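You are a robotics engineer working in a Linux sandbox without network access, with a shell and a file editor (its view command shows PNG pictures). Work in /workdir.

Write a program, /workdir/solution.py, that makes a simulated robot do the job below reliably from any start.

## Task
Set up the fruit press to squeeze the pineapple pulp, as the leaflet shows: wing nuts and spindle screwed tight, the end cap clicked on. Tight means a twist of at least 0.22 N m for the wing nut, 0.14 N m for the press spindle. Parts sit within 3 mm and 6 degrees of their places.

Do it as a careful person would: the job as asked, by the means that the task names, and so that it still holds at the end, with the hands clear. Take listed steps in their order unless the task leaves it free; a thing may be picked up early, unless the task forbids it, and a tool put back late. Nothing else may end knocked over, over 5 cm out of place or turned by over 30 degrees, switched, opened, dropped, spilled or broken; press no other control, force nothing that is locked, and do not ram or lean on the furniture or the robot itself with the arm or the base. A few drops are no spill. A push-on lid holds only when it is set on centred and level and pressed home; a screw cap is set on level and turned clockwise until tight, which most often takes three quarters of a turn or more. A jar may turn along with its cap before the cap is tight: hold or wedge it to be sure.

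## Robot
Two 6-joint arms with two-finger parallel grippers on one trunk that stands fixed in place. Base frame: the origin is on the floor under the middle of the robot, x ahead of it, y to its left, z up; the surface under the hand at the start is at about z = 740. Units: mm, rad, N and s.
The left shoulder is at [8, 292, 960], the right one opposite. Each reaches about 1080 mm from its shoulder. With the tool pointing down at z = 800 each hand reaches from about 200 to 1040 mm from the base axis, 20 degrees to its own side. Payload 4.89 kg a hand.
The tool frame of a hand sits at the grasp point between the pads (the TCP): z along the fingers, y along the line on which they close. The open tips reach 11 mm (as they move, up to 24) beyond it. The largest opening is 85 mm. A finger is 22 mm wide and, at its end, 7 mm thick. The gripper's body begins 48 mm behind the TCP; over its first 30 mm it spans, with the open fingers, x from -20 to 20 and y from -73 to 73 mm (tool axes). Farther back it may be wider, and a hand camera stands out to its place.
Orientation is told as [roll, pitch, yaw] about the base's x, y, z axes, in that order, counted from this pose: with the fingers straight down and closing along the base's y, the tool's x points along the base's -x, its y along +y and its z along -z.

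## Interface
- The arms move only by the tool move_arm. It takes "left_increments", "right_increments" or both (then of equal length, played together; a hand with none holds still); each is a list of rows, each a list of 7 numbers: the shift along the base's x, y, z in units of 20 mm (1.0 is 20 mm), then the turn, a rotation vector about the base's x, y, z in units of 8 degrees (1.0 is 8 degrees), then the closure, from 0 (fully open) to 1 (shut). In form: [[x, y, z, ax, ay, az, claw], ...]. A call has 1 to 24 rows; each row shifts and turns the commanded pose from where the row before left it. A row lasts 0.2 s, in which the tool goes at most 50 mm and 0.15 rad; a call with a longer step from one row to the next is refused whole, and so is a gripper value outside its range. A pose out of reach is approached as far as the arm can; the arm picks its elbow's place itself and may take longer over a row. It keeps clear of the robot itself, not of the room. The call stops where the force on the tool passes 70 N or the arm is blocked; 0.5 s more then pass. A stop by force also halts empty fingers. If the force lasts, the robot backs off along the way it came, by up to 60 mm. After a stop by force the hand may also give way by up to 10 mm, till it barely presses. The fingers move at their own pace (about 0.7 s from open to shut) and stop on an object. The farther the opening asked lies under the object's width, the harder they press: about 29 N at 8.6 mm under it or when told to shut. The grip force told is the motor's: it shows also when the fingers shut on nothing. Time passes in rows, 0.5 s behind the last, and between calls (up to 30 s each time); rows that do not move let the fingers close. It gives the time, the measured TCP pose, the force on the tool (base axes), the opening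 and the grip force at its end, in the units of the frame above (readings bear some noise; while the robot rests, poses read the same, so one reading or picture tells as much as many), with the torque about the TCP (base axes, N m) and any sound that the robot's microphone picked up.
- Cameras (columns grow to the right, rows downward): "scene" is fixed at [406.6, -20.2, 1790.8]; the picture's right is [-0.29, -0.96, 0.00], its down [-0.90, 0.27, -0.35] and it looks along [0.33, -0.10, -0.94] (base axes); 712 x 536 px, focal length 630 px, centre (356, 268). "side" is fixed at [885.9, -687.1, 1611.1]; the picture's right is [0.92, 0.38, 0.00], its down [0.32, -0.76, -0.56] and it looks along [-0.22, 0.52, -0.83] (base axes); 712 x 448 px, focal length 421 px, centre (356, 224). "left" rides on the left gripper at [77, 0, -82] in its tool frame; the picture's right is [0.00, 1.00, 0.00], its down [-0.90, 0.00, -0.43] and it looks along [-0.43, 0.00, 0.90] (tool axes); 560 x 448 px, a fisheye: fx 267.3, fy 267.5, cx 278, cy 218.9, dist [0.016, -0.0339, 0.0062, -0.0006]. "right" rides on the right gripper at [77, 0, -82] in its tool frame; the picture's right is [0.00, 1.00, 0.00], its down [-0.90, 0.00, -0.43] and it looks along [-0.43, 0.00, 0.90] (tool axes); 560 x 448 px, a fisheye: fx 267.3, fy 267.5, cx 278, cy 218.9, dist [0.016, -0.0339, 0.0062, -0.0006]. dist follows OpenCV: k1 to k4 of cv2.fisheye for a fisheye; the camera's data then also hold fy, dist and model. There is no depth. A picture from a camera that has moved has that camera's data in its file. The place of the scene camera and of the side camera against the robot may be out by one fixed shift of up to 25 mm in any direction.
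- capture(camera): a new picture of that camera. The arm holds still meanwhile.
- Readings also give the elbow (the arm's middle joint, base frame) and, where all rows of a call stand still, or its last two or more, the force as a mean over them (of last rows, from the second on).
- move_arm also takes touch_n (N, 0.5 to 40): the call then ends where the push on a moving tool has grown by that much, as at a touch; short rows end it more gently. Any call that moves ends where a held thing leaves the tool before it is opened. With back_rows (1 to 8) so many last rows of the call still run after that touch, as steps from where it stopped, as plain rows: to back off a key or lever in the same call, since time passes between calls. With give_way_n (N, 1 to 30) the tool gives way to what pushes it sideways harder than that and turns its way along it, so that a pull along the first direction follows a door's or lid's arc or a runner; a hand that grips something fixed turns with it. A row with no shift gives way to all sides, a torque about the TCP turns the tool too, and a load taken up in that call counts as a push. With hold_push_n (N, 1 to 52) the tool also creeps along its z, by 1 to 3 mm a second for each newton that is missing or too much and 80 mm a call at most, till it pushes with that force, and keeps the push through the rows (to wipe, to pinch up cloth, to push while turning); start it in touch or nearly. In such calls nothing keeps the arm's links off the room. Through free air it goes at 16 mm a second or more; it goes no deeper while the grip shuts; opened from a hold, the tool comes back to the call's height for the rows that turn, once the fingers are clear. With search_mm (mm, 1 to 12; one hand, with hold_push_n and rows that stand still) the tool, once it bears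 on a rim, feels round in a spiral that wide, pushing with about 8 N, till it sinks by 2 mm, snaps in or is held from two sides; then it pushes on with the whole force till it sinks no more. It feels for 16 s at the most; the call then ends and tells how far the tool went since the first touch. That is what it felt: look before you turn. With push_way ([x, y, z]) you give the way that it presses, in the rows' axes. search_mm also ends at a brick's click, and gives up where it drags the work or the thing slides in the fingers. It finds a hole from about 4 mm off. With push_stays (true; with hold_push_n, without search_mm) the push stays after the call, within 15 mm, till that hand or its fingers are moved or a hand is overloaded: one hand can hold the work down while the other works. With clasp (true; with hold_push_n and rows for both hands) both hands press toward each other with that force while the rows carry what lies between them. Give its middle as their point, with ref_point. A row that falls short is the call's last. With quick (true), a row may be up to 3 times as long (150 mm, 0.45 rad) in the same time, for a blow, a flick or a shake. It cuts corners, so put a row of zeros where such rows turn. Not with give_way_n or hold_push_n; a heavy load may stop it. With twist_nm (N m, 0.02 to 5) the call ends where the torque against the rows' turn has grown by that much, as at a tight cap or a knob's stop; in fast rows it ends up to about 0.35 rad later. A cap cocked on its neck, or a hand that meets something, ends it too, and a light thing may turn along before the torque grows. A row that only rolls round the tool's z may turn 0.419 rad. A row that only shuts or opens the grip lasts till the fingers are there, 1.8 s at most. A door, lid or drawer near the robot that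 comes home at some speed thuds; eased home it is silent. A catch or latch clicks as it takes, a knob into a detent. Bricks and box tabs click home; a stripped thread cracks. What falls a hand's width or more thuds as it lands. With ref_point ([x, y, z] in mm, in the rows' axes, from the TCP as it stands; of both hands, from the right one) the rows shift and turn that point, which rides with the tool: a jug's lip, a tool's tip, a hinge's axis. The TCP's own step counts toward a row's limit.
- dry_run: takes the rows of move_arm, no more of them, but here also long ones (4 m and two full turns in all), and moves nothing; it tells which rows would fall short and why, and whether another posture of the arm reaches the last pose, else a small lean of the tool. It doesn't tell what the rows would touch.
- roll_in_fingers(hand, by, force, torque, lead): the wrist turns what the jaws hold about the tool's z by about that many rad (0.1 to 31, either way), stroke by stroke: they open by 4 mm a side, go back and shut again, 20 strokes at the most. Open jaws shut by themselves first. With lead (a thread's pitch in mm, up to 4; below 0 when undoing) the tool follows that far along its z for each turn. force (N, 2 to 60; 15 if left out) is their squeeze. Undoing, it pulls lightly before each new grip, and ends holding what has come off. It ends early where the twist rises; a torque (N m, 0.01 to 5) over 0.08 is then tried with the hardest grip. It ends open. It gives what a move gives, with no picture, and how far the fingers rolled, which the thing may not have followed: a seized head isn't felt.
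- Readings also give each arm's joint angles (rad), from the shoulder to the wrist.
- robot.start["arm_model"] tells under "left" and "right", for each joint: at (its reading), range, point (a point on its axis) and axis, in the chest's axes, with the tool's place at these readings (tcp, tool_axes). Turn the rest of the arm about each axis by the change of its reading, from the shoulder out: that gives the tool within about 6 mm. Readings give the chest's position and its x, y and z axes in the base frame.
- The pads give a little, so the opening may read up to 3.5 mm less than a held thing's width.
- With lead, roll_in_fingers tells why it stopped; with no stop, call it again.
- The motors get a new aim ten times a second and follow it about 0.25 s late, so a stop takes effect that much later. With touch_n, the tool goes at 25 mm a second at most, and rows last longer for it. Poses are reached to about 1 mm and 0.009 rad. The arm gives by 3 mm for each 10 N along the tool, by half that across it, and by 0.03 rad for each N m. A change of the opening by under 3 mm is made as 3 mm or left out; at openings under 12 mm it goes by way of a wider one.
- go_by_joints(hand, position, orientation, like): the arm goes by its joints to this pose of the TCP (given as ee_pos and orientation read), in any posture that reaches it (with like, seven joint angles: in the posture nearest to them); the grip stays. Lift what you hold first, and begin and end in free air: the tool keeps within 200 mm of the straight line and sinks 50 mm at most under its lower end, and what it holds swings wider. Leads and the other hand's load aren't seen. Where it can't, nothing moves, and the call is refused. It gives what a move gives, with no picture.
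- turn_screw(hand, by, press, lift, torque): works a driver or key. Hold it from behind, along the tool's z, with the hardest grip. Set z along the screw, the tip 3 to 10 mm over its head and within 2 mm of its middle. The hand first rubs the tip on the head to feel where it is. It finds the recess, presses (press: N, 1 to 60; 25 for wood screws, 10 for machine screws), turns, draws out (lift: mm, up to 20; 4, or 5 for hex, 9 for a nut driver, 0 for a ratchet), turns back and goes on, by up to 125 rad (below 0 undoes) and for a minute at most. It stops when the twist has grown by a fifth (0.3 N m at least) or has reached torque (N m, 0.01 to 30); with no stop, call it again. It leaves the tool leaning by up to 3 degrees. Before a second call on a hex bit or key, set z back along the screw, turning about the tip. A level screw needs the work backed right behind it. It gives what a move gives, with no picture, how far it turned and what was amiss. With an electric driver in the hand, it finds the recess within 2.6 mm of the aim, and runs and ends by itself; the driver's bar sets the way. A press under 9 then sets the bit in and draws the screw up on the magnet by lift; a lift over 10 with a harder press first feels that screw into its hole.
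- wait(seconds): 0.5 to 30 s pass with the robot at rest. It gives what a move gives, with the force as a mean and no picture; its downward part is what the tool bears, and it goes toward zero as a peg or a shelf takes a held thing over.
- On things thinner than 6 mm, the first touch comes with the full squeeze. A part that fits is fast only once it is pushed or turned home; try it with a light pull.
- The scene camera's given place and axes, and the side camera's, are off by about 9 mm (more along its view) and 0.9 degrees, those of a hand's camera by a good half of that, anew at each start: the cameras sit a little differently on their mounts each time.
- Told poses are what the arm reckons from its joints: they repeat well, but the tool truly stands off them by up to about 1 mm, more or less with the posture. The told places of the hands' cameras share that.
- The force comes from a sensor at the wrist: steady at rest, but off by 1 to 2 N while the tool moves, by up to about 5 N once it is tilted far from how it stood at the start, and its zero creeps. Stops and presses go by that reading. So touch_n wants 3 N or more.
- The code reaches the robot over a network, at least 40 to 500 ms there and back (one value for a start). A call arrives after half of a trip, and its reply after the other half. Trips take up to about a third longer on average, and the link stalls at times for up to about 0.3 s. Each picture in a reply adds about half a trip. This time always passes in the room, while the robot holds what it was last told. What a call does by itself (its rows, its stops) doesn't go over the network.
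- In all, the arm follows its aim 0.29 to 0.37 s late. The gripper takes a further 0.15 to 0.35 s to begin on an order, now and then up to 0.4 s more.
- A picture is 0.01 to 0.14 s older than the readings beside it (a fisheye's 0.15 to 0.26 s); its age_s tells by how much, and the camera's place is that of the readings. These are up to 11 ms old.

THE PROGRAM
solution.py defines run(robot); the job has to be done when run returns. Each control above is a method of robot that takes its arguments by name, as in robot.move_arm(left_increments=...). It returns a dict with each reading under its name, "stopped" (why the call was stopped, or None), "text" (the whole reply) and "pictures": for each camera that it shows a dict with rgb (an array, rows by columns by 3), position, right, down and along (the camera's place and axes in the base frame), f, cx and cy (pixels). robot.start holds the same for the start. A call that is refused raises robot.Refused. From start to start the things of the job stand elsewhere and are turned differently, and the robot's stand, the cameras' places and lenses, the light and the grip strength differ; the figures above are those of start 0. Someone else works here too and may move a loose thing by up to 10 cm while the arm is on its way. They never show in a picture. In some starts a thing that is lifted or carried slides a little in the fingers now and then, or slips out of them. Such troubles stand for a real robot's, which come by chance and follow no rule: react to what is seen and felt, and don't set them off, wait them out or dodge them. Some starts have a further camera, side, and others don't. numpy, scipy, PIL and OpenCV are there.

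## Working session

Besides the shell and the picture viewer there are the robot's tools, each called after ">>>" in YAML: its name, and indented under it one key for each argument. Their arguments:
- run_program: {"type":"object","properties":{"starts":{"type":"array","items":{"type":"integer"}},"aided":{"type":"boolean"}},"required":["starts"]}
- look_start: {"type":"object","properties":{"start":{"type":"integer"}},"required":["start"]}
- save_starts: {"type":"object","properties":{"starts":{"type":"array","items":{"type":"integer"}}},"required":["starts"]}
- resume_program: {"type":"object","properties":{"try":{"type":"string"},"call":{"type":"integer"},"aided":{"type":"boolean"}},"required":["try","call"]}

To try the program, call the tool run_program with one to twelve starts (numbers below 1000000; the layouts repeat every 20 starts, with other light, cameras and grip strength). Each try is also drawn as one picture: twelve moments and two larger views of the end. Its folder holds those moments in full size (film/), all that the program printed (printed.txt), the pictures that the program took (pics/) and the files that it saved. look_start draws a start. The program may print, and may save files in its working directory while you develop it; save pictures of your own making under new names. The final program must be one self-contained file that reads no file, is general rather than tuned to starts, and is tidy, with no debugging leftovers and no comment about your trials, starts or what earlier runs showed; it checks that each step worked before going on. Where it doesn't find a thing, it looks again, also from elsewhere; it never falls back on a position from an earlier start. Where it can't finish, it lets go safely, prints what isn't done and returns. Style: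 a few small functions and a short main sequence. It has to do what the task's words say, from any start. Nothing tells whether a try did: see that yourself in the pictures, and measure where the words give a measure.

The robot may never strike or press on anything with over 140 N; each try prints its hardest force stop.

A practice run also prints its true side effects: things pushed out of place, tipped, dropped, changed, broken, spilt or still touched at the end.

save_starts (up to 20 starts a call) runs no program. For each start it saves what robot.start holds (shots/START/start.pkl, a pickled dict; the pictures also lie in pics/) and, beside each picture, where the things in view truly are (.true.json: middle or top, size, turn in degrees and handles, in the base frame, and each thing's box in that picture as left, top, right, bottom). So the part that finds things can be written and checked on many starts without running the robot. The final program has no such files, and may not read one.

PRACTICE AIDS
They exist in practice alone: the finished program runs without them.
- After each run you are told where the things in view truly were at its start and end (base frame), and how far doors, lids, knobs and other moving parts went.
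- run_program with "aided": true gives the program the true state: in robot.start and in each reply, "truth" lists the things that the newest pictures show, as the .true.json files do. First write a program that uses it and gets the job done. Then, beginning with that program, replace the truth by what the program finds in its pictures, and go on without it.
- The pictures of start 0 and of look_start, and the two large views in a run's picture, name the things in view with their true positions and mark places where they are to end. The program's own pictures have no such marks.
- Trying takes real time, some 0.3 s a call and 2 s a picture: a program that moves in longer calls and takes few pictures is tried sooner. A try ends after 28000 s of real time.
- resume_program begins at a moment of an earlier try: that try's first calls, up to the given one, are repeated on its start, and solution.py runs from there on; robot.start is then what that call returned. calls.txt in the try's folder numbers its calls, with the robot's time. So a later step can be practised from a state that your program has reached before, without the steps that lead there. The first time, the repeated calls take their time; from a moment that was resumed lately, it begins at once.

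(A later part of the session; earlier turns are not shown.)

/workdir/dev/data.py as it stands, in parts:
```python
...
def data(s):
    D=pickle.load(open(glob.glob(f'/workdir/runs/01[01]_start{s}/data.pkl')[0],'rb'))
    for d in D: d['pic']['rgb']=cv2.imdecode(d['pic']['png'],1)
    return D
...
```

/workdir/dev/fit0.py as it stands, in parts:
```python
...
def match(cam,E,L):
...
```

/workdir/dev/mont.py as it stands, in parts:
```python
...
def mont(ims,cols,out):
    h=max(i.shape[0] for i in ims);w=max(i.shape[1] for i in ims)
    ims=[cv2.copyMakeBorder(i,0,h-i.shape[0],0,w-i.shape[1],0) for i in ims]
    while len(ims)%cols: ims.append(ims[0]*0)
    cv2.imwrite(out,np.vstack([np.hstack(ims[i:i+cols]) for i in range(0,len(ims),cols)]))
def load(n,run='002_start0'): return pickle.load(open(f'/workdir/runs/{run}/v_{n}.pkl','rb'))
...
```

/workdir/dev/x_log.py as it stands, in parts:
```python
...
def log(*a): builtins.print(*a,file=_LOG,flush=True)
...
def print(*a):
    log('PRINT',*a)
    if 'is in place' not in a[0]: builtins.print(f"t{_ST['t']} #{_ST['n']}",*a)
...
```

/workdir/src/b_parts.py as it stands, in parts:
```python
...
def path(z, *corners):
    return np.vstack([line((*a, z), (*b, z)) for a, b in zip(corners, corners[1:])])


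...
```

```bash
cd /workdir && cat > dev/s.sh <<'E'
#!/bin/sh
# compact log: s.sh RUN [from-line-pattern]
grep -v -E '^#[0-9]+ (t|capture)|in 1[0-9] spread|^   lower ' runs/$1/log.txt | sed -e 's/ in 1 spread / /' -e 's/ shares / /' -e 's/   locate/ L/' -e 's/ top[0-9.]* tilt/ t/' -e 's/ 740.0//g' -e 's/-0\.0\b/0/g' -e 's/\b0\.0\b/0/g'
E
chmod +x dev/s.sh; dev/s.sh 012_start0 | sed -n '/lowered sleeve/,$p'; for s in 1 5 9 16; do echo "--- $s"; dev/s.sh 012_start$s; done
```

```text
   lowered sleeve True off[0 -0.3 0.3 -0.2 0.1 0.1]
 L frame 8 [0.64] [716.6 -95.0 -84.1] moved[0.4 0 0]  TRUE[716.8 -95.6 -84.0] t0
 L sleeve 8 [0.71] [715.9 -93.7 813.0 -24.6] moved[-1.2 0.5 0]  TRUE[716.0 -94.0 814.0 166.0] t0
PRINT The sleeve is in place.
== piston: left grasp[0 0 50.5 0 0 0] yaw -25
 L piston 8 [0.87] [669.8 306.1 0] moved[-0.6 -0.2 0]  TRUE[670.0 306.0 176.0] t0
   hold piston share 0.51 [-0.9 0 -48.3 0 -1.9 0] change [-0.4 0 2.2 0 -1.9 0] at[715.3 -94.3 993.5 -0.3 -1.8 -24.4]  TRUE[716.0 -94.0 991.0 151.0] t0
 L frame 8 [0.68] [716.7 -94.5 -84.0] moved[0.1 0.5 0]  TRUE[716.8 -95.6 -84.0] t0
   hold piston share 0.51 [-3.3 0 -48.5 0 1.5 0] change [-2.4 0 -0.2 0 3.4 0] at[714.2 -91.7 915.5 0.1 3.1 -24.7]  TRUE[718.0 -93.0 913.0 151.0] t2
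 L frame 8 [0.69] [716.7 -94.9 -84.1] moved[0 -0.4 -0.1]  TRUE[716.8 -95.6 -84.0] t0
   lowered piston False off[-2.6 -1.9 2.7 0 -0.5 0.3]
   hold piston share 0.43 [-3.3 0 -48.5 0 1.5 0] change [0 0 0 0 0 0] at[716.4 -92.8 992.1 0.4 0.1 -24.3]  TRUE[718.0 -94.0 990.0 151.0] t1
 L frame 8 [0.72] [716.6 -94.8 -84.1] moved[-0.1 0.1 0]  TRUE[716.8 -95.6 -84.0] t0
   hold piston share 0.46 [-4.6 0 -48.8 0 3.5 0] change [-1.3 0 -0.2 0 2.0 0] at[713.8 -94.5 911.9 -0.1 2.1 -24.8]  TRUE[717.0 -96.0 910.0 150.0] t0
 L frame 8 [0.68] [716.5 -94.9 -84.1] moved[-0.1 -0.2 0]  TRUE[716.8 -95.6 -84.0] t0
   lowered piston True off[-2.5 -1.0 2.0 -0.2 -0.4 0.2]
 L frame 8 [0.65] [716.5 -95.0 -84.1] moved[0 0 0]  TRUE[716.8 -95.6 -84.0] t0
 L piston 8 [0.72] [715.8 -96.9 849.0 -24.4] moved[0.3 -1.9 0]  TRUE[716.0 -97.0 850.0 150.0] t0
PRINT The piston is in place.
== crossbar: right grasp[0 0 26.5 0 0 180.0] yaw -84
 L crossbar 8 [0.96] [656.7 -378.9 81.4] moved[-0.2 -0.1 -0.1]  TRUE[656.0 -380.0 -99.0] t0
   hold crossbar share 0.23 [-0.2 0 -26.5 0 0 -180.0] change [0 0 0 0 0 0] at[716.5 -96.0 1013.6 -0.4 0 -84.2]  TRUE[716.0 -95.0 1013.0 96.0] t0
 L frame 8 [0.56] [717.7 -94.5 -84.2] moved[1.2 0.5 -0.1]  TRUE[716.8 -95.6 -84.0] t0
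   lowered crossbar True off[0.3 -0.8 0 -0.2 -0.1 0]
 L frame 8 [0.31] NONE  TRUE[716.8 -95.6 -84.0] t0
 L frame 130 [0.31 0.22 0.15 0.16] NONE  TRUE[716.8 -95.6 -84.0] t0
 L crossbar 8 [0.83] [718.8 -93.2 940.0 -84.1] moved[1.2 1.3 0.1]  TRUE[718.0 -94.0 940.0 96.0] t0
PRINT The crossbar is in place.
== washer: left grasp[0 0 23.1 0 0 30.0] yaw -54
 L washer 8 [0.96] [532.8 -285.0 756.0 -84.1] moved[-1.0 -0.3 0]  TRUE[533.0 -286.0 756.0 -84.0] t0
   hold washer share 0.86 [3.4 0 -27.8 2.3 -3.9 -30.1] change [3.9 0 -4.7 2.3 -3.9 -0.1] at[711.5 -6.2 1012.8 1.9 -3.9 -53.9]  TRUE[709.0 -5.0 1016.0 -45.0] t0
 L frame 8 [0.48] [716.4 -95.0 -84.2] moved[-1.2 -0.5 0]  TRUE[716.8 -95.6 -84.0] t0
   lowered washer True off[1.4 -1.4 -3.5 0.1 -0.4 0.2]
 L frame 8 [0.52] [716.4 -95.1 -84.3] moved[0 0 -0.1]  TRUE[716.8 -95.6 -84.0] t0
 L washer 8 [0.90] [706.7 -5.1 958.0 -54.0] moved[-0.7 0.4 0]  TRUE[707.0 -6.0 958.0 -46.0] t0
PRINT The washer is in place.
== washer: right grasp[0 0 23.1 0 0 75.0] yaw -69
 L washer 8 [0.81] [534.5 -338.5 756.0 -84.1] moved[-4.4 -4.2 0]  TRUE[533.0 -340.0 756.0 -84.0] t0
   hold washer share 0.79 [6.3 0 -30.5 10.6 -2.8 -75.3] change [6.9 0 -7.3 10.6 -2.8 -0.3] at[732.0 -183.6 1009.5 10.6 -2.8 -69.2]  TRUE[725.0 -185.0 1017.0 -60.0] t0
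 L frame 8 [0.47] [717.7 -94.7 -84.0] moved[1.3 0.4 0.3]  TRUE[716.8 -95.6 -84.0] t0
   lowered washer True off[3.4 -0.6 -5.6 0 -0.9 -0.1]
 L frame 8 [0.50] [717.7 -94.5 -84.1] moved[-0.1 0.2 -0.1]  TRUE[716.8 -95.6 -84.0] t0
 L washer 8 [0.85] [726.7 -184.4 958.0 -69.4] moved[-0.3 -0.4 0]  TRUE[726.0 -186.0 958.0 -63.0] t0
PRINT The washer is in place.
== wing nut: right grasp[0 0 27.4 0 0 0] yaw 111
 L wing nut 8 [0.87] [540.6 -392.9 748.0 6.5] moved[-3.9 -3.8 0.6]  TRUE[540.0 -394.0 748.0 6.0] t0
   hold wing nut share 0.25 [0.4 0 -27.4 0 0 0] change [0 0 0 0 0 0] at[708.0 -4.7 1012.7 0.1 -0.1 110.9]  TRUE[708.0 -6.0 1013.0 111.0] t0
 L frame 8 [0.35] NONE  TRUE[716.8 -95.6 -84.0] t0
 L frame 130 [0.35 0.17 0.13 0.22] NONE  TRUE[716.8 -95.6 -84.0] t0
PRINT Stopped: the frame is not clear to see. Not done: wing nut, wing nut, spindle, wheel, cap.
--- 1
   mount left [-1.63 -6.90 -17.18 -0.13 0.10 -0.59] frame[692.9 1.5 0 0 271.1]
 L frame in 3 spread 3 [0.79] [692.8 1.5 -88.9] moved[-0.1 0.1 0]  TRUE[694.0 0.6 -89.0] t0
   mount right [-3.12 -4.26 0.51 0.28 0.48 0.01] frame[692.2 1.4 0 0 270.9]
 L frame in 3 spread 3 [0.79] [692.2 1.4 -89.1] moved[0 0 0]  TRUE[694.0 0.6 -89.0] t0
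== glass: right grasp[0 0 44.6 0 0 45.0] yaw -44
 L glass 8 [0.88] [503.6 167.9 0] moved[-0.2 -0.4 0]  TRUE[505.0 167.0 93.0] t0
   hold glass share 0.55 [-2.7 0 -44.1 -0.4 0.4 -45.0] change [-2.0 0 0.5 -0.4 0.4 0] at[586.9 0.1 996.3 -0.2 0.6 -43.8]  TRUE[589.0 0 995.0 50.0] t1
 L frame 8 [0.86] [691.9 0.9 -89.2] moved[-0.3 -0.5 -0.1]  TRUE[694.0 0.6 -89.0] t0
   hold glass share 0.53 [-8.9 0 -40.5 -2.7 2.7 -45.1] change [-6.2 0 3.6 -2.3 2.3 -0.1] at[581.4 -1.2 783.6 -2.3 2.3 -44.2]  TRUE[590.0 -1.0 779.0 49.0] t0
 L frame 8 [0.44] [692.3 1.1 -88.9] moved[0.4 0.2 0.2]  TRUE[694.0 0.6 -89.0] t0
   lowered glass False off[1.6 0 3.0 0.5 -0.3 0.4]
   hold glass share 0.35 [-8.9 0 -40.5 -2.7 2.7 -45.1] change [0 0 0 0 0 0] at[587.3 -0.4 999.1 0.1 0.1 -44.1]  TRUE[595.0 0 995.0 52.0] t6
 L frame 8 [0.82] [692.5 1.0 -89.2] moved[0.2 -0.1 -0.2]  TRUE[694.0 0.6 -89.0] t0
   hold glass share 0.41 [-8.9 0 -40.5 -2.7 2.7 -45.1] change [0 0 0 0 0 0] at[589.0 -1.0 779.6 0.2 0 -44.1]  TRUE[596.0 0 775.0 52.0] t6
 L frame 8 [0.47] [692.3 0.7 -89.3] moved[-0.2 -0.3 -0.1]  TRUE[694.0 0.6 -89.0] t0
   lowered glass True off[0.3 -0.6 -0.2 0.3 -0.3 1.2]
 L frame 8 [0.62] [692.7 0.9 -89.1] moved[0.5 0.3 0.1]  TRUE[694.0 0.6 -89.0] t0
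 L glass 8 [0.40] [591.9 -0.5 746.0 -42.9] moved[3.1 0.1 0]  TRUE[596.0 -1.0 744.0 54.0] t7
PRINT Stopped: the glass is 3.1 mm and 0 degrees off its place. Not done: glass, pan, pulp, sleeve, piston, crossbar, washer, washer, wing nut, wing nut, spindle, wheel, cap.
--- 5
   mount left [4.30 -1.55 -5.61 0.60 -0.35 0.19] frame[754.1 -101.4 0 0 266.1]
 L frame in 3 spread 3 [0.74] [754.1 -101.4 -93.9] moved[0 0 0]  TRUE[753.9 -101.3 -94.0] t0
   mount right [2.31 -0.92 16.82 -0.33 -0.12 -0.28] frame[754.5 -102.4 0 0 266.2]
 L frame in 3 spread 3 [0.82] [754.6 -102.4 -93.8] moved[0.1 0 0]  TRUE[753.9 -101.3 -94.0] t0
== glass: right grasp[0 0 44.6 0 0 30.0] yaw -34
 L glass 8 [0.83] [680.9 101.7 0] moved[0.1 -1.1 0]  TRUE[680.0 103.0 58.0] t0
   hold glass share 0.52 [0 0 -45.8 -0.2 0.3 -30.0] change [0.4 0 -1.1 -0.2 0.3 0] at[650.4 -96.0 993.8 -0.3 0.4 -33.8]  TRUE[650.0 -95.0 994.0 23.0] t0
 L frame 8 [0.85] [754.5 -102.6 -93.9] moved[0 -0.2 0]  TRUE[753.9 -101.3 -94.0] t0
   hold glass share 0.56 [-1.2 0 -44.3 -0.2 0.3 -30.0] change [-1.2 0 1.4 0 0 0] at[650.0 -95.1 780.3 0 0.3 -34.2]  TRUE[650.0 -95.0 779.0 23.0] t0
 L frame 8 [0.50] [754.8 -102.8 -93.9] moved[0.4 -0.3 -0.1]  TRUE[753.9 -101.3 -94.0] t0
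   lowered glass True off[-0.6 0.4 1.4 -0.2 0 0.2]
 L frame 8 [0.59] [754.6 -103.4 -94.1] moved[-0.2 -0.5 -0.2]  TRUE[753.9 -101.3 -94.0] t0
 L glass 8 [0.92] [651.7 -96.2 746.0 -33.7] moved[0.8 -0.3 0]  TRUE[651.0 -95.0 746.0 23.0] t0
PRINT The glass is in place.
== pan: left grasp[29.8 -56.1 34.9 0 0 28.0] yaw -94
 L pan 8 [0.51] [837.7 130.7 -91.9] moved[-1.8 3.0 1.1]  TRUE[839.0 127.9 -94.0] t0
   hold pan share 0.74 [-1.0 64.7 -34.9 0.1 -0.5 -25.4] change [-1.4 1.2 0.1 0.1 -0.5 2.6] at[754.9 -102.2 1004.6 -0.1 -0.5 -91.5]  TRUE[754.0 -102.6 1004.0 -92.0] t1
 L frame 8 [0.61] [755.2 -101.4 -93.5] moved[0.6 1.9 0.6]  TRUE[753.9 -101.3 -94.0] t0
   hold pan share 0.79 [-0.8 64.5 -34.6 0.2 -0.8 -25.5] change [0.1 -0.2 0.2 0.1 -0.3 -0.1] at[755.5 -101.2 848.5 0.2 -0.2 -93.5]  TRUE[754.0 -101.1 848.0 -94.0] t0
 L frame 8 [0.37] NONE  TRUE[753.9 -101.3 -94.0] t0
 L frame 130 [0.37 0.22 0.19 0.20] NONE  TRUE[753.9 -101.3 -94.0] t0
PRINT Stopped: the frame is not clear to see. Not done: pan, pulp, sleeve, piston, crossbar, washer, washer, wing nut, wing nut, spindle, wheel, cap.
--- 9
   mount left [-2.14 4.79 -7.84 -0.08 -0.01 -0.73] frame[843.7 -98.1 0 0 253.4]
 L frame in 3 spread 3 [0.77] [843.7 -98.0 -106.6] moved[0 0 0]  TRUE[843.6 -98.6 -107.0] t0
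   mount right [1.29 -1.58 3.36 -0.53 -0.07 0.32] frame[841.9 -99.8 0 0 252.9]
 L frame in 3 spread 3 [0.75] [841.9 -99.8 -107.1] moved[0 0 0]  TRUE[843.6 -98.6 -107.0] t0
== glass: left grasp[0 0 44.6 0 0 -15.0] yaw -2
 L glass 8 [0.66] [589.5 104.1 0] moved[1.6 1.1 0]  TRUE[589.0 104.0 60.0] t0
   hold glass share 0.68 [-0.5 0 -44.0 0.1 0.2 15.0] change [-0.3 0 0.6 0.1 0.2 0] at[742.3 -69.3 996.0 -0.1 0.2 -2.1]  TRUE[742.0 -70.0 996.0 58.0] t0
 L frame 8 [0.79] [843.5 -97.4 -106.4] moved[1.7 2.4 0.7]  TRUE[843.6 -98.6 -107.0] t0
   hold glass share 0.61 [-0.3 0 -43.9 0.1 0.3 15.0] change [0.2 0 0.1 0 0.1 0] at[743.4 -68.3 780.5 0 0.1 -2.1]  TRUE[743.0 -68.0 780.0 58.0] t0
 L frame 8 [0.31] NONE  TRUE[843.6 -98.6 -107.0] t0
 L frame 130 [0.22 0.23 0.18 0.17] NONE  TRUE[843.6 -98.6 -107.0] t0
PRINT Stopped: the frame is not clear to see. Not done: glass, pan, pulp, sleeve, piston, crossbar, washer, washer, wing nut, wing nut, spindle, wheel, cap.
--- 16
   mount left [-1.90 4.02 8.85 -0.46 0.37 -0.03] frame[828.6 43.4 0 0 274.6]
 L frame in 3 spread 3 [0.79] [828.6 43.4 -85.4] moved[0 -0.1 0]  TRUE[828.9 42.9 -85.0] t0
   mount right [2.74 2.69 4.52 -0.00 0.02 0.19] frame[827.8 43.9 0 0 274.5]
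 L frame in 3 spread 3 [0.80] [827.8 43.9 -85.5] moved[0 0 0]  TRUE[828.9 42.9 -85.0] t0
== glass: left grasp[0 0 44.6 0 0 -15.0] yaw 19
 L glass 8 [0.84] [606.8 140.5 0] moved[0.1 -0.2 0]  TRUE[608.0 140.0 171.0] t0
   hold glass share 0.76 [-1.8 0 -44.2 0.1 0.4 15.0] change [-0.3 0 0.5 0.1 0.4 0] at[723.4 35.5 995.6 0.3 0.7 19.3]  TRUE[725.0 35.0 995.0 -169.0] t1
 L frame 8 [0.87] [828.7 43.5 -85.5] moved[1.0 -0.4 0]  TRUE[828.9 42.9 -85.0] t0
   hold glass share 0.79 [-1.5 0 -44.6 0.1 0.3 15.0] change [0.3 0 -0.4 0 -0.2 0] at[725.7 35.7 779.9 -0.2 -0.2 19.8]  TRUE[726.0 36.0 780.0 -169.0] t0
 L frame 8 [0.49] [829.0 43.4 -85.4] moved[0.3 -0.1 0.1]  TRUE[828.9 42.9 -85.0] t0
   lowered glass True off[-0.3 0.1 0.1 0.2 0 0.1]
 L frame 8 [0.49] [831.5 42.7 -85.8] moved[2.5 -0.8 -0.4]  TRUE[828.9 42.9 -85.0] t0
 L glass 8 [0.90] [725.0 35.5 746.0 19.6] moved[-2.8 0.5 0]  TRUE[726.0 35.0 746.0 -169.0] t0
PRINT Stopped: the glass is 2.8 mm and 0 degrees off its place. Not done: glass, pan, pulp, sleeve, piston, crossbar, washer, washer, wing nut, wing nut, spindle, wheel, cap.
```

```bash
cd /workdir && cat dev/mont.py dev/sol.py && ls runs/012_start0 | head -100 | tr '\n' ' ' && python3 -c "
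import sys,glob,cv2;sys.path.insert(0,'dev')
from mont import mont
fs=sorted(glob.glob('runs/012_start0/o_*held.jpg'))
mont([cv2.imread(f) for f in fs],5,'/tmp/m.png')
print(len(fs))"; grep -n -A16 '== washer: left' runs/012_start0/log.txt | cut -c1-230
```

```text
import sys,pickle,cv2,numpy as np
def mont(ims,cols,out):
    h=max(i.shape[0] for i in ims);w=max(i.shape[1] for i in ims)
    ims=[cv2.copyMakeBorder(i,0,h-i.shape[0],0,w-i.shape[1],0) for i in ims]
    while len(ims)%cols: ims.append(ims[0]*0)
    cv2.imwrite(out,np.vstack([np.hstack(ims[i:i+cols]) for i in range(0,len(ims),cols)]))
def load(n,run='002_start0'): return pickle.load(open(f'/workdir/runs/{run}/v_{n}.pkl','rb'))
def crop(n,half=110,z=3,c=(278,219),run='002_start0'):
    im=load(n,run)['rgb'][...,::-1]
    return cv2.resize(im[c[1]-half:c[1]+half,c[0]-half:c[0]+half],None,fx=z,fy=z,interpolation=cv2.INTER_CUBIC)
import glob
exec(''.join(open(f).read() for f in sorted(glob.glob('/workdir/src/[a-z]_*.py'))))
NAMES={'press frame':FRAME,'juice glass':GLASS,'juice pan':PAN,'perforated sleeve':SLEEVE,'pineapple pulp bundle':PULP,'wooden piston':PISTON,'crossbar':BAR,'thick washer':WASHER,'hand wheel':WHEEL,'wing nut':NUT,'press spindle':SPINDLE,'end cap':CAP,'parts board':BOARD}
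def from_truth(T):
    out=[]
    for t in T:
        if t['name'] not in NAMES: continue
        p=NAMES[t['name']];q=pose(*t['centre'][:2],t['foot_top_z'][0],yaw=t['yaw'])
        if p is FRAME: q=compose(q,pose(y=33))
        if p is PAN: q=compose(q,pose(y=16))
        out.append((p,q))
    return out
class Fake: start={}
calls.txt film film.png h_039.pkl h_041.pkl h_058.pkl h_060.pkl h_075.pkl h_077.pkl h_091.pkl h_093.pkl h_108.pkl h_110.pkl h_117.pkl h_119.pkl h_136.pkl h_152.pkl h_168.pkl h_183.pkl log.txt o_033_glas.jpg o_039_fram.jpg o_039_held.jpg o_041_fram.jpg o_041_held.jpg o_047_fram.jpg o_047_glas.jpg o_051_pan.jpg o_058_fram.jpg o_058_held.jpg o_060_fram.jpg o_060_held.jpg o_066_fram.jpg o_066_pan.jpg o_069_pulp.jpg o_075_fram.jpg o_075_held.jpg o_077_fram.jpg o_077_held.jpg o_083_fram.jpg o_083_pulp.jpg o_085_slee.jpg o_091_fram.jpg o_091_held.jpg o_093_fram.jpg o_093_held.jpg o_099_fram.jpg o_099_slee.jpg o_102_pist.jpg o_108_fram.jpg o_108_held.jpg o_110_fram.jpg o_110_held.jpg o_117_fram.jpg o_117_held.jpg o_119_fram.jpg o_119_held.jpg o_126_fram.jpg o_126_pist.jpg o_129_cros.jpg o_136_fram.jpg o_136_held.jpg o_142_cros.jpg o_142_fram.jpg o_146_wash.jpg o_152_fram.jpg o_152_held.jpg o_159_fram.jpg o_159_wash.jpg o_162_wash.jpg o_168_fram.jpg o_168_held.jpg o_175_fram.jpg o_175_wash.jpg o_177_wing.jpg o_183_fram.jpg o_183_held.jpg pics printed.txt solution.py 16
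227:== washer: left grasp[0.0 0.0 23.1 0.0 -0.0 30.0] yaw -54
228-#143 t331.4 R 19r d[-288.1 -384.5 58.2] a[0.0 0.2 -95.8] -> [429.5 -479.8 1080.1][0.0 0.0 0.1] F[-0.2 0.1 0.0] M[-0.01 -0.04 0.01] w41.6 g0.1
229-#144 t336.9 L 24r d[103.5 -763.5 -141.6] a[0.1 0.1 -54.0] -> [534.7 -285.1 938.8][-0.3 0.1 -54.3] F[0.5 0.1 0.3] M[-0.03 0.07 0.00] w36.3 g0.0
230-#145 t338.9 L 6r d[0.0 0.0 -101.4] a[0.0 0.0 0.0] -> [534.7 -285.3 837.6][-0.3 0.1 -54.3] F[-0.4 0.1 0.4] M[-0.04 -0.07 0.02] w36.3 g0.1
231-#146 capture left
232-   locate washer in 1 spread 8 shares [0.96] [532.8 -285.0 756.0 -84.1] moved[-1.0 -0.3 0.0]  TRUE[533.0 -286.0 756.0 -84.0] top760.0 tilt0
233-#147 t340.2 L 2r d[-1.9 0.3 -24.5] a[0.1 -0.3 0.2] -> [532.8 -284.9 812.7][0.4 0.0 -53.8] F[-0.1 0.1 0.6] M[-0.02 -0.01 0.01] w36.3 g0.0
234-#148 t342.6 L 8r d[0.0 -0.1 -33.6] a[-0.2 0.3 -0.3] touch_n=6 -> [532.9 -285.0 778.9][-0.3 0.1 -54.3] F[-0.5 0.0 0.7] M[0.03 -0.06 0.02] w36.3 g0.1
235-#149 t343.9 L 1r d[0.0 0.0 0.0] a[0.0 0.0 0.0] -> [533.1 -285.3 780.0][-0.3 0.0 -54.3] F[0.5 -0.1 2.8] M[0.01 -0.04 0.03] w22.3 g28.5
236-#150 t345.5 L 4r d[-0.3 0.3 39.1] a[0.2 -0.2 0.2] -> [532.5 -285.1 818.0][0.3 0.0 -54.3] F[0.1 -0.2 -0.9] M[0.01 0.01 0.00] w22.3 g28.9
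237-#151 t350.0 L 19r d[176.4 279.9 222.0] a[-0.3 0.2 30.1] -> [708.5 -4.7 1040.6][-0.3 0.2 -23.9] F[0.0 -0.5 -0.7] M[0.05 -0.01 0.01] w22.3 g28.8
238-#152 capture left
239-   hold washer share 0.86 [3.4 0.0 -27.8 2.3 -3.9 -30.1] change [3.9 0.0 -4.7 2.3 -3.9 -0.1] at[711.5 -6.2 1012.8 1.9 -3.9 -53.9]  TRUE[709.0 -5.0 1016.0 -45.0] top1021.0 tilt0
240-   locate frame in 1 spread 8 shares [0.48] [716.4 -95.0 740.0 -84.2] moved[-1.2 -0.5 -0.0]  TRUE[716.8 -95.6 740.0 -84.0] top976.0 tilt0
241-   lower washer goal[706.2 -5.0 986.0 0.0 4.5 -24.2] seat[707.3 -5.5 958.0 0.0 -0.0 -84.2]
242-#153 t351.7 L 3r d[-2.3 -0.3 -27.6] a[2.0 3.8 -0.3] -> [706.4 -5.2 1012.6][0.0 4.2 -24.5] F[-0.1 0.0 0.5] M[0.00 -0.02 0.02] w22.3 g28.6
243-#154 t352.8 L 2r d[-0.2 0.2 -4.6] a[0.1 0.3 0.3] -> [706.4 -5.0 1008.2][-0.1 4.7 -24.0] F[0.2 0.0 0.6] M[-0.02 0.02 0.02] w22.3 g28.9
```

View /tmp/m.png

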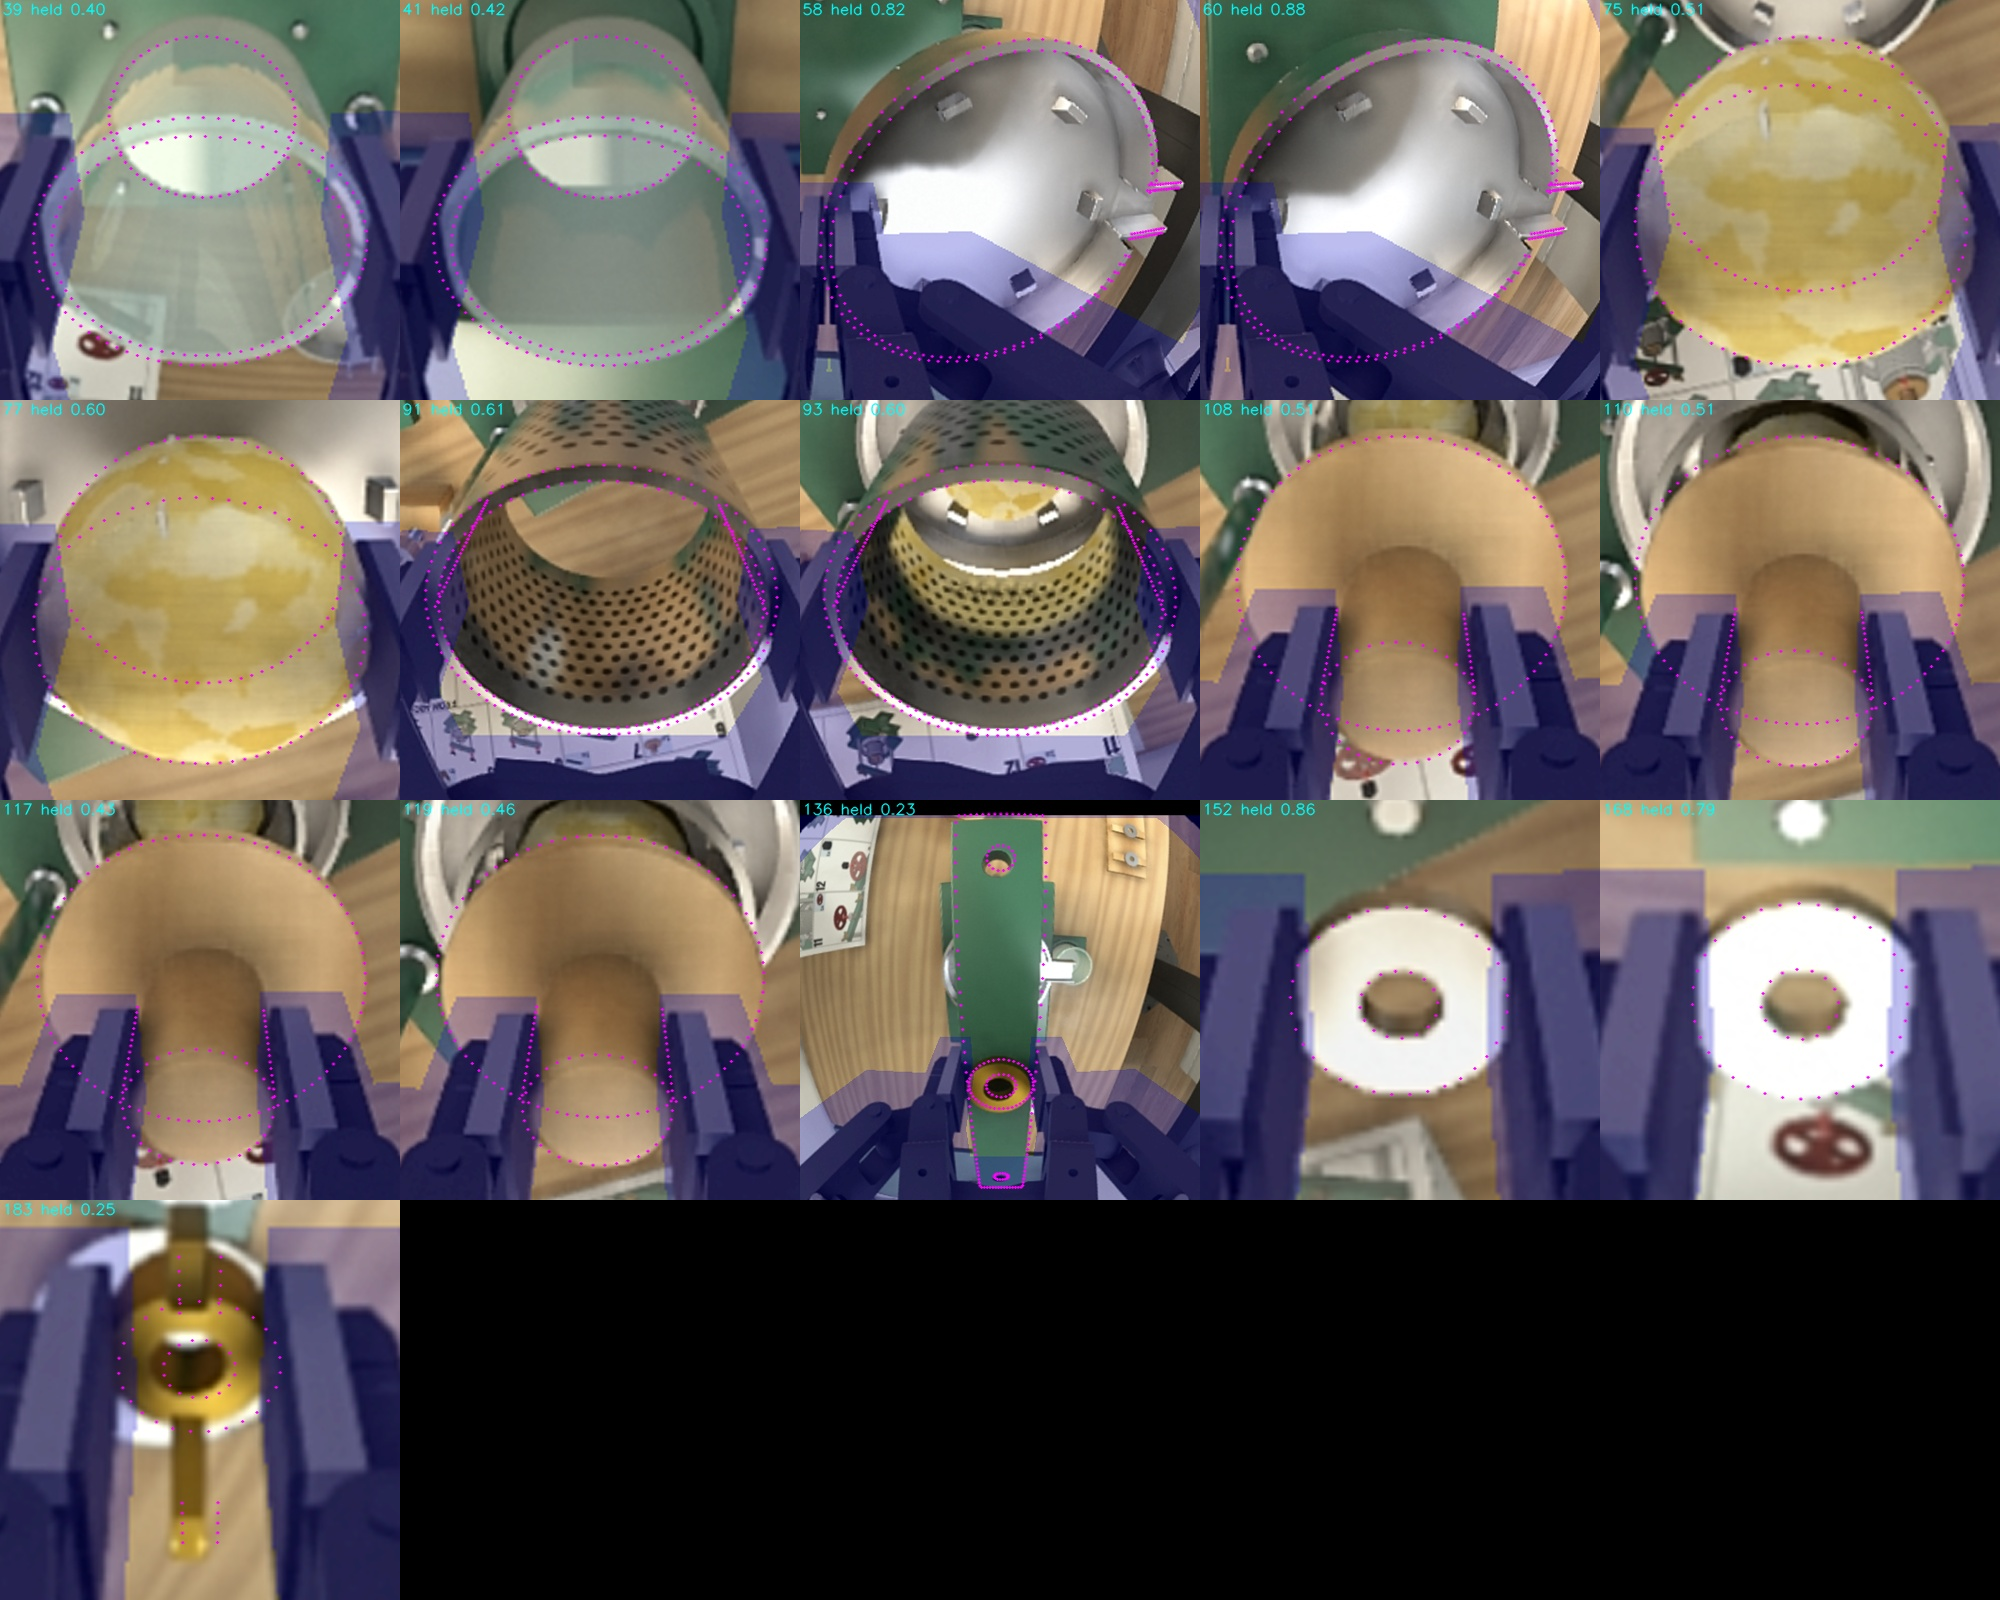

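```bash
cd /workdir && cat > /tmp/a.py <<'E'
import re,numpy as np,glob
for f in sorted(glob.glob('runs/012_start*/log.txt'))[:2]:
    last={};cum={}
    for l in open(f):
        m=re.match(r'#(\d+) t\S+ (\w) \d+r d\[(.*?)\] a\[(.*?)\](.*?)-> \[(.*?)\]',l)
        if not m: continue
        h=m[2];d=np.array(m[3].split(),float);p=np.array(m[6].split(),float)
        if h in last:
            r=p-last[h]-d;cum[h]=cum.get(h,0)+r
            if 'stopped' in l or 'hold_push' in l: cum[h][2]=0
            if h=='L' and int(m[1])<105 and 'start0' in f: print(m[1],np.round(cum[h],1),end=' ')
        last[h]=p
E
python3 /tmp/a.py; python3 -c "
import sys,glob,cv2;sys.path.insert(0,'dev')
from mont import mont
mont([cv2.imread('runs/012_start0/'+f) for f in ['o_146_wash.jpg','o_162_wash.jpg','o_177_wing.jpg','o_183_fram.jpg','o_142_fram.jpg','o_152_fram.jpg','o_066_fram.jpg','o_093_fram.jpg']],4,'/tmp/m.png')"; cat dev/data.py
```

```text
4 [-0.9 -0.7 -1.1] 6 [ 0.  -0.5 -1.3] 8 [ 0.  -0.1 -0.8] 10 [-0.8 -0.3 -0.3] 12 [-0.8 -1.3  0.1] 14 [-1.3 -1.9  0.8] 16 [-2.  -1.3  1.2] 49 [-1.8 -0.7  0.8] 50 [-1.7 -0.7  1.1] 52 [-1.8 -0.7  1.4] 53 [-1.8 -0.8  1.1] 54 [-1.9 -0.8  1.3] 55 [-1.8 -0.6  0.7] 56 [-1.9 -0.4  0.8] 57 [-1.3 -0.1  1.3] 59 [-1.7  0.5  1. ] 61 [-1.3 -0.   1.2] 62 [-1.9 -0.   1.3] 63 [-1.5 -0.1  0. ] 64 [-1.4 -0.1  0.3] 65 [-1.2 -0.2  0.1] 67 [-1.6  0.1  0. ] 68 [-1.3 -0.2  0.3] 70 [-2.4 -0.5  0.3] 71 [-1.3 -0.7  0. ] 72 [-1.3 -0.6  0. ] 73 [-1.4 -0.4  0.4] 74 [-1.8 -0.6 -0.5] 76 [-1.4 -0.5 -0.9] 78 [-1.2 -0.7 -0.5] 79 [-2.  -0.3 -0.5] 80 [-1.4 -0.2  0. ] 81 [-1.4 -0.2  0. ] 82 [-1.6 -0.2  0.1] 84 [-1.6  0.2  0.2] 86 [-1.7  0.2 -0.6] 87 [-1.7  0.2  0.4] 88 [-1.7  0.3  0.6] 89 [-2.1  0.3 -0. ] 90 [-1.   0.1  0.2] 92 [-1.1  0.3  0.2] 94 [-0.8  0.5 -0.1] 95 [-0.6  0.6  0.2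] 96 [-0.6  0.3  0. ] 97 [-0.6  0.3  0. ] 98 [-0.4  0.2  0. ] 100 [-0.3  0.9  1.1] 101 [-0.2  0.9  1.2] 103 [-0.6  1.1  0.8] 104 [0.1 0.9 0.9] from sol import *
import pickle,functools
from mont import mont
@functools.lru_cache(3)
def data(s):
    D=pickle.load(open(glob.glob(f'/workdir/runs/01[01]_start{s}/data.pkl')[0],'rb'))
    for d in D: d['pic']['rgb']=cv2.imdecode(d['pic']['png'],1)
    return D
def hands(): return {n:Hand(Fake,n) for n in('left','right')}
def views(D,H,f): return [View(d['pic'],H[d['arm']],d['q'],d['w']) for d in D if f(d)]
def alltruth(ds):
    T=[]
    for d in ds:
        for p,q in from_truth(d['truth']):
            T=[t for t in T if not(t[0] is p and(p not in(WASHER,NUT) or apart(t[1],q)<20))]+[(p,q)]
    return T
def draw(v,E,size=400,half=None,mask=False,dots=True,label=''):
    uv=v.project(v.outline(E));c=np.round((uv.min(0)+uv.max(0))/2)
    half=half or np.ptp(uv,axis=0).max()/2+10;z=size/2/half
    rgb=v.picture['rgb'][...,::-1].copy()
    if mask: rgb[v.free==0]=rgb[v.free==0]//2+np.uint8([100,0,0])
    M=np.array([[z,0,size/2-z*c[0]],[0,z,size/2-z*c[1]]]);im=cv2.warpAffine(rgb,M,(size,size),flags=cv2.INTER_CUBIC)
    if dots:
        for p in uv@M[:,:2].T+M[:,2]: cv2.circle(im,tuple(int(x) for x in np.round(p*8)),8,(255,0,255),-1,cv2.LINE_AA,3)
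    cv2.putText(im,label,(2,14),0,.5,(255,0,0),1,cv2.LINE_AA)
    return im
```

View /tmp/m.png

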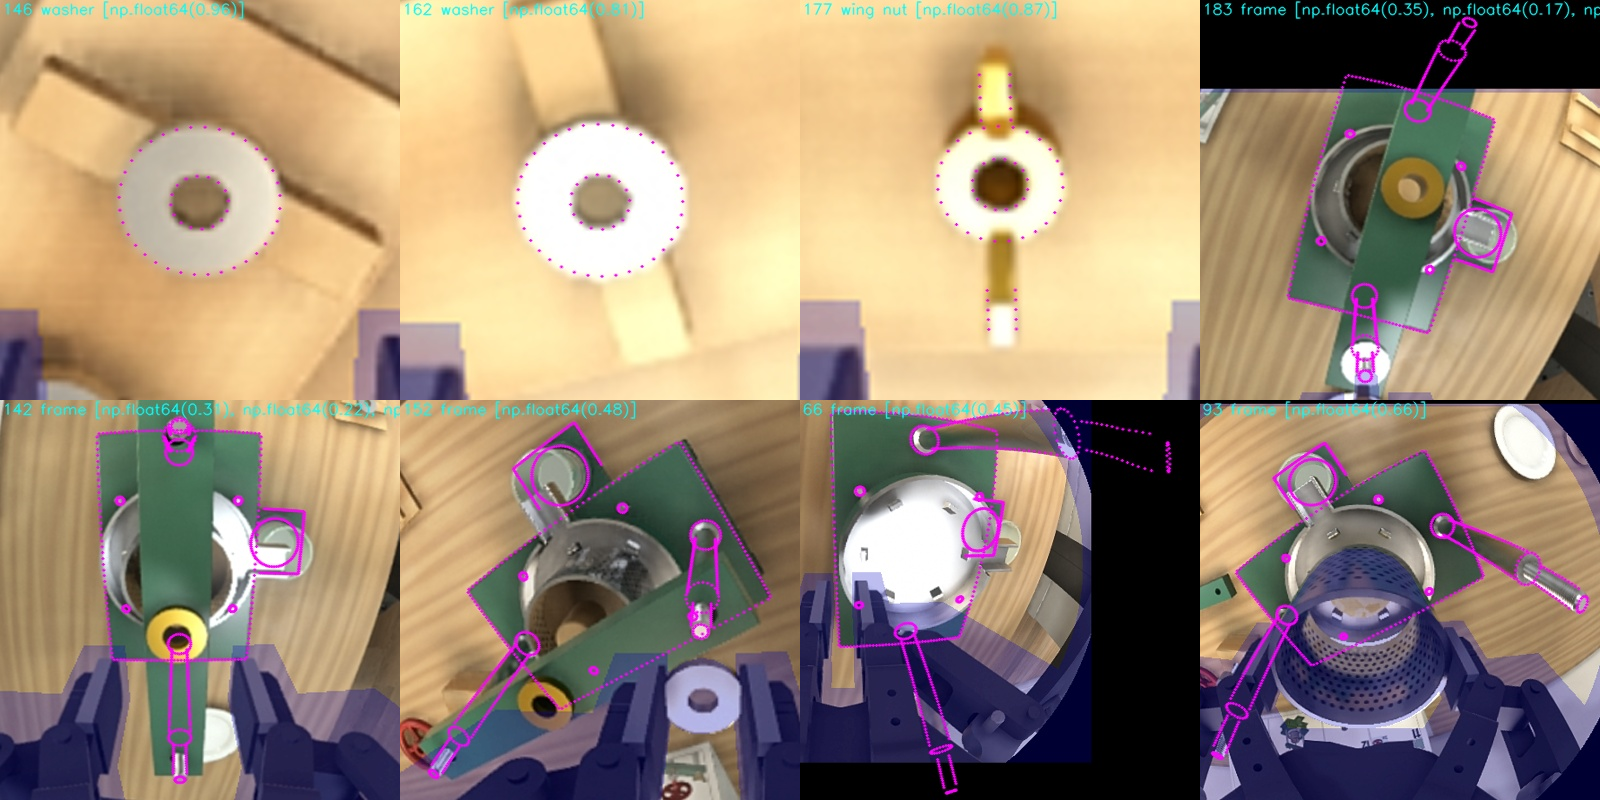

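```bash
cd /workdir && cat > /tmp/a.py <<'E'
import re,numpy as np,glob
S=[]
for f in sorted(glob.glob('runs/012_start*/log.txt')):
    last={};seq={'L':[],'R':[]}
    for l in open(f):
        m=re.match(r'#(\d+) t\S+ (\w) (\d+)r d\[(.*?)\] a\[(.*?)\](.*?)-> \[(.*?)\]',l)
        if not m: continue
        h=m[2];d=np.array(m[4].split(),float);p=np.array(m[7].split(),float)
        if h in last: seq[h].append((*(p-last[h]-d),np.linalg.norm(d[:2]),int(m[3]),'stopped' in l or 'hold_push' in l,np.linalg.norm(d)))
        last[h]=p
    S+=[np.array(s) for s in seq.values()]
for g in (1,.7,.5,.35,.2,.1,0.05):
    E=[];Z=[]
    for s in S:
        b=np.zeros(3)
        for r in s:
            e=r[:3]+b   # innovation
            if r[5]: e[2]=0
            if np.abs(e).max()>2: b=np.zeros(3);continue
            if r[6]>0: E.append((*e,r[3]>30))
            b=e*(1-g)
    E=np.array(E);n=E[:,3]==0
    print(g,'short',n.sum(),E[n,:3].std(0).round(2),np.abs(E[n,:2]).max().round(2),'long',E[~n,:3].std(0).round(2))
E
python3 /tmp/a.py
```

```text
1 short 113 [0.47 0.36 0.39] 1.4 long [0.48 0.44 0.43]
0.7 short 113 [0.44 0.35 0.36] 1.29 long [0.47 0.43 0.44]
0.5 short 113 [0.45 0.37 0.35] 1.46 long [0.49 0.44 0.45]
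0.35 short 113 [0.49 0.41 0.36] 1.63 long [0.53 0.47 0.48]
0.2 short 113 [0.58 0.49 0.41] 1.82 long [0.57 0.53 0.52]
0.1 short 112 [0.63 0.61 0.43] 1.93 long [0.59 0.58 0.52]
0.05 short 111 [0.74 0.66 0.52] 1.97 long [0.66 0.62 0.57]
```

```bash
cd /workdir/dev && cat > /tmp/a.py <<'E'
import sys;sys.path.insert(0,'/workdir/dev')
from data import *
M=pickle.load(open('mounts_best.pkl','rb'));print(type(M),list(M)[:3]);
ims=[]
for s in (0,5,9):
    D=data(s)
    if s==0: print([(d['tag'] if 'tag' in d else list(d),d['arm'],round(d['w'])) for d in D][:60])
    for arm in ('left','right'):
        ds=[d for d in D if d['arm']==arm and d['w']>84]
        med=np.median([d['pic']['rgb'] for d in ds[:7]],0).astype(np.uint8)
        ims.append(cv2.resize(med[200:400,130:430,::-1],None,fx=3,fy=3,interpolation=cv2.INTER_CUBIC))
mont(ims,2,'/tmp/m.png')
E
python3 /tmp/a.py
```

```text
<class 'list'> [{'left': array([ 2.14366965,  6.27336652, -0.9811338 , -0.20974542,  0.14593624,
        0.47777969]), 'right': array([ 0.85648033,  4.31803795,  1.94790265, -0.03269426,  0.30147077,
        0.23473334]), 'leftF': array([716.74591232, -94.88248842, 740.        ,   0.        ,
         0.        , 275.85599173]), 'rightF': array([717.97781137, -94.26262846, 740.        ,   0.        ,
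         0.        , 275.88372851])}, {'left': array([ -1.54975926,  -7.02571102, -17.36321923,  -0.14486006,
         0.09844049,  -0.56826889]), 'right': array([-2.89981706, -4.54406487,  0.47160524,  0.22088309,  0.48678044,
       -0.02751518]), 'leftF': array([692.91585715,   1.53497197, 740.        ,   0.        ,
         0.        , 271.05320868]), 'rightF': array([692.26711582,   1.2583979 , 740.        ,   0.        ,
         0.        , 270.9254424 ])}, {'left': array([-5.0610134 ,  0.96222646, -6.4103492 , -0.61097525,  0.17871818,
       -0.21682074]), 'right': array([ 0.71718069,  0.84736524, 10.78510264,  0.33821207,  0.11346671,
        0.09144458]), 'leftF': array([ 702.4097125 , -167.28111138,  740.        ,    0.        ,
          0.        ,  264.63499719]), 'rightF': array([ 701.94870793, -165.45419857,  740.        ,    0.        ,
          0.        ,  264.72179493])}]
[('survey', 'left', 85), ('survey', 'left', 85), ('survey', 'left', 85), ('survey', 'left', 85), ('calib', 'left', 85), ('calib', 'left', 85), ('calib', 'left', 85), ('high glass', 'left', 78), ('hover glass', 'left', 78), ('other glass', 'left', 78), ('high pan', 'left', 15), ('hover pan', 'left', 15), ('other pan', 'left', 15), ('high pulp', 'left', 76), ('hover pulp', 'left', 76), ('other pulp', 'left', 76), ('high sleeve', 'left', 85), ('hover sleeve', 'left', 85), ('other sleeve', 'left', 85), ('high piston', 'left', 44), ('hover piston', 'left', 44), ('other piston', 'left', 44), ('survey', 'right', 85), ('survey', 'right', 85), ('survey', 'right', 85), ('survey', 'right', 85), ('calib', 'right', 85), ('calib', 'right', 85), ('calib', 'right', 85), ('high crossbar', 'right', 48), ('hover crossbar', 'right', 48), ('other crossbar', 'right', 48), ('high washer', 'right', 38),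 ('hover washer', 'right', 38), ('other washer', 'right', 38), ('high wing nut', 'right', 34), ('hover wing nut', 'right', 34), ('other wing nut', 'right', 34), ('high cap', 'right', 37), ('hover cap', 'right', 37), ('other cap', 'right', 37), ('high spindle', 'right', 48), ('hover spindle', 'right', 48), ('other spindle', 'right', 48), ('high wheel', 'right', 40), ('hover wheel', 'right', 40), ('other wheel', 'right', 40)]
```

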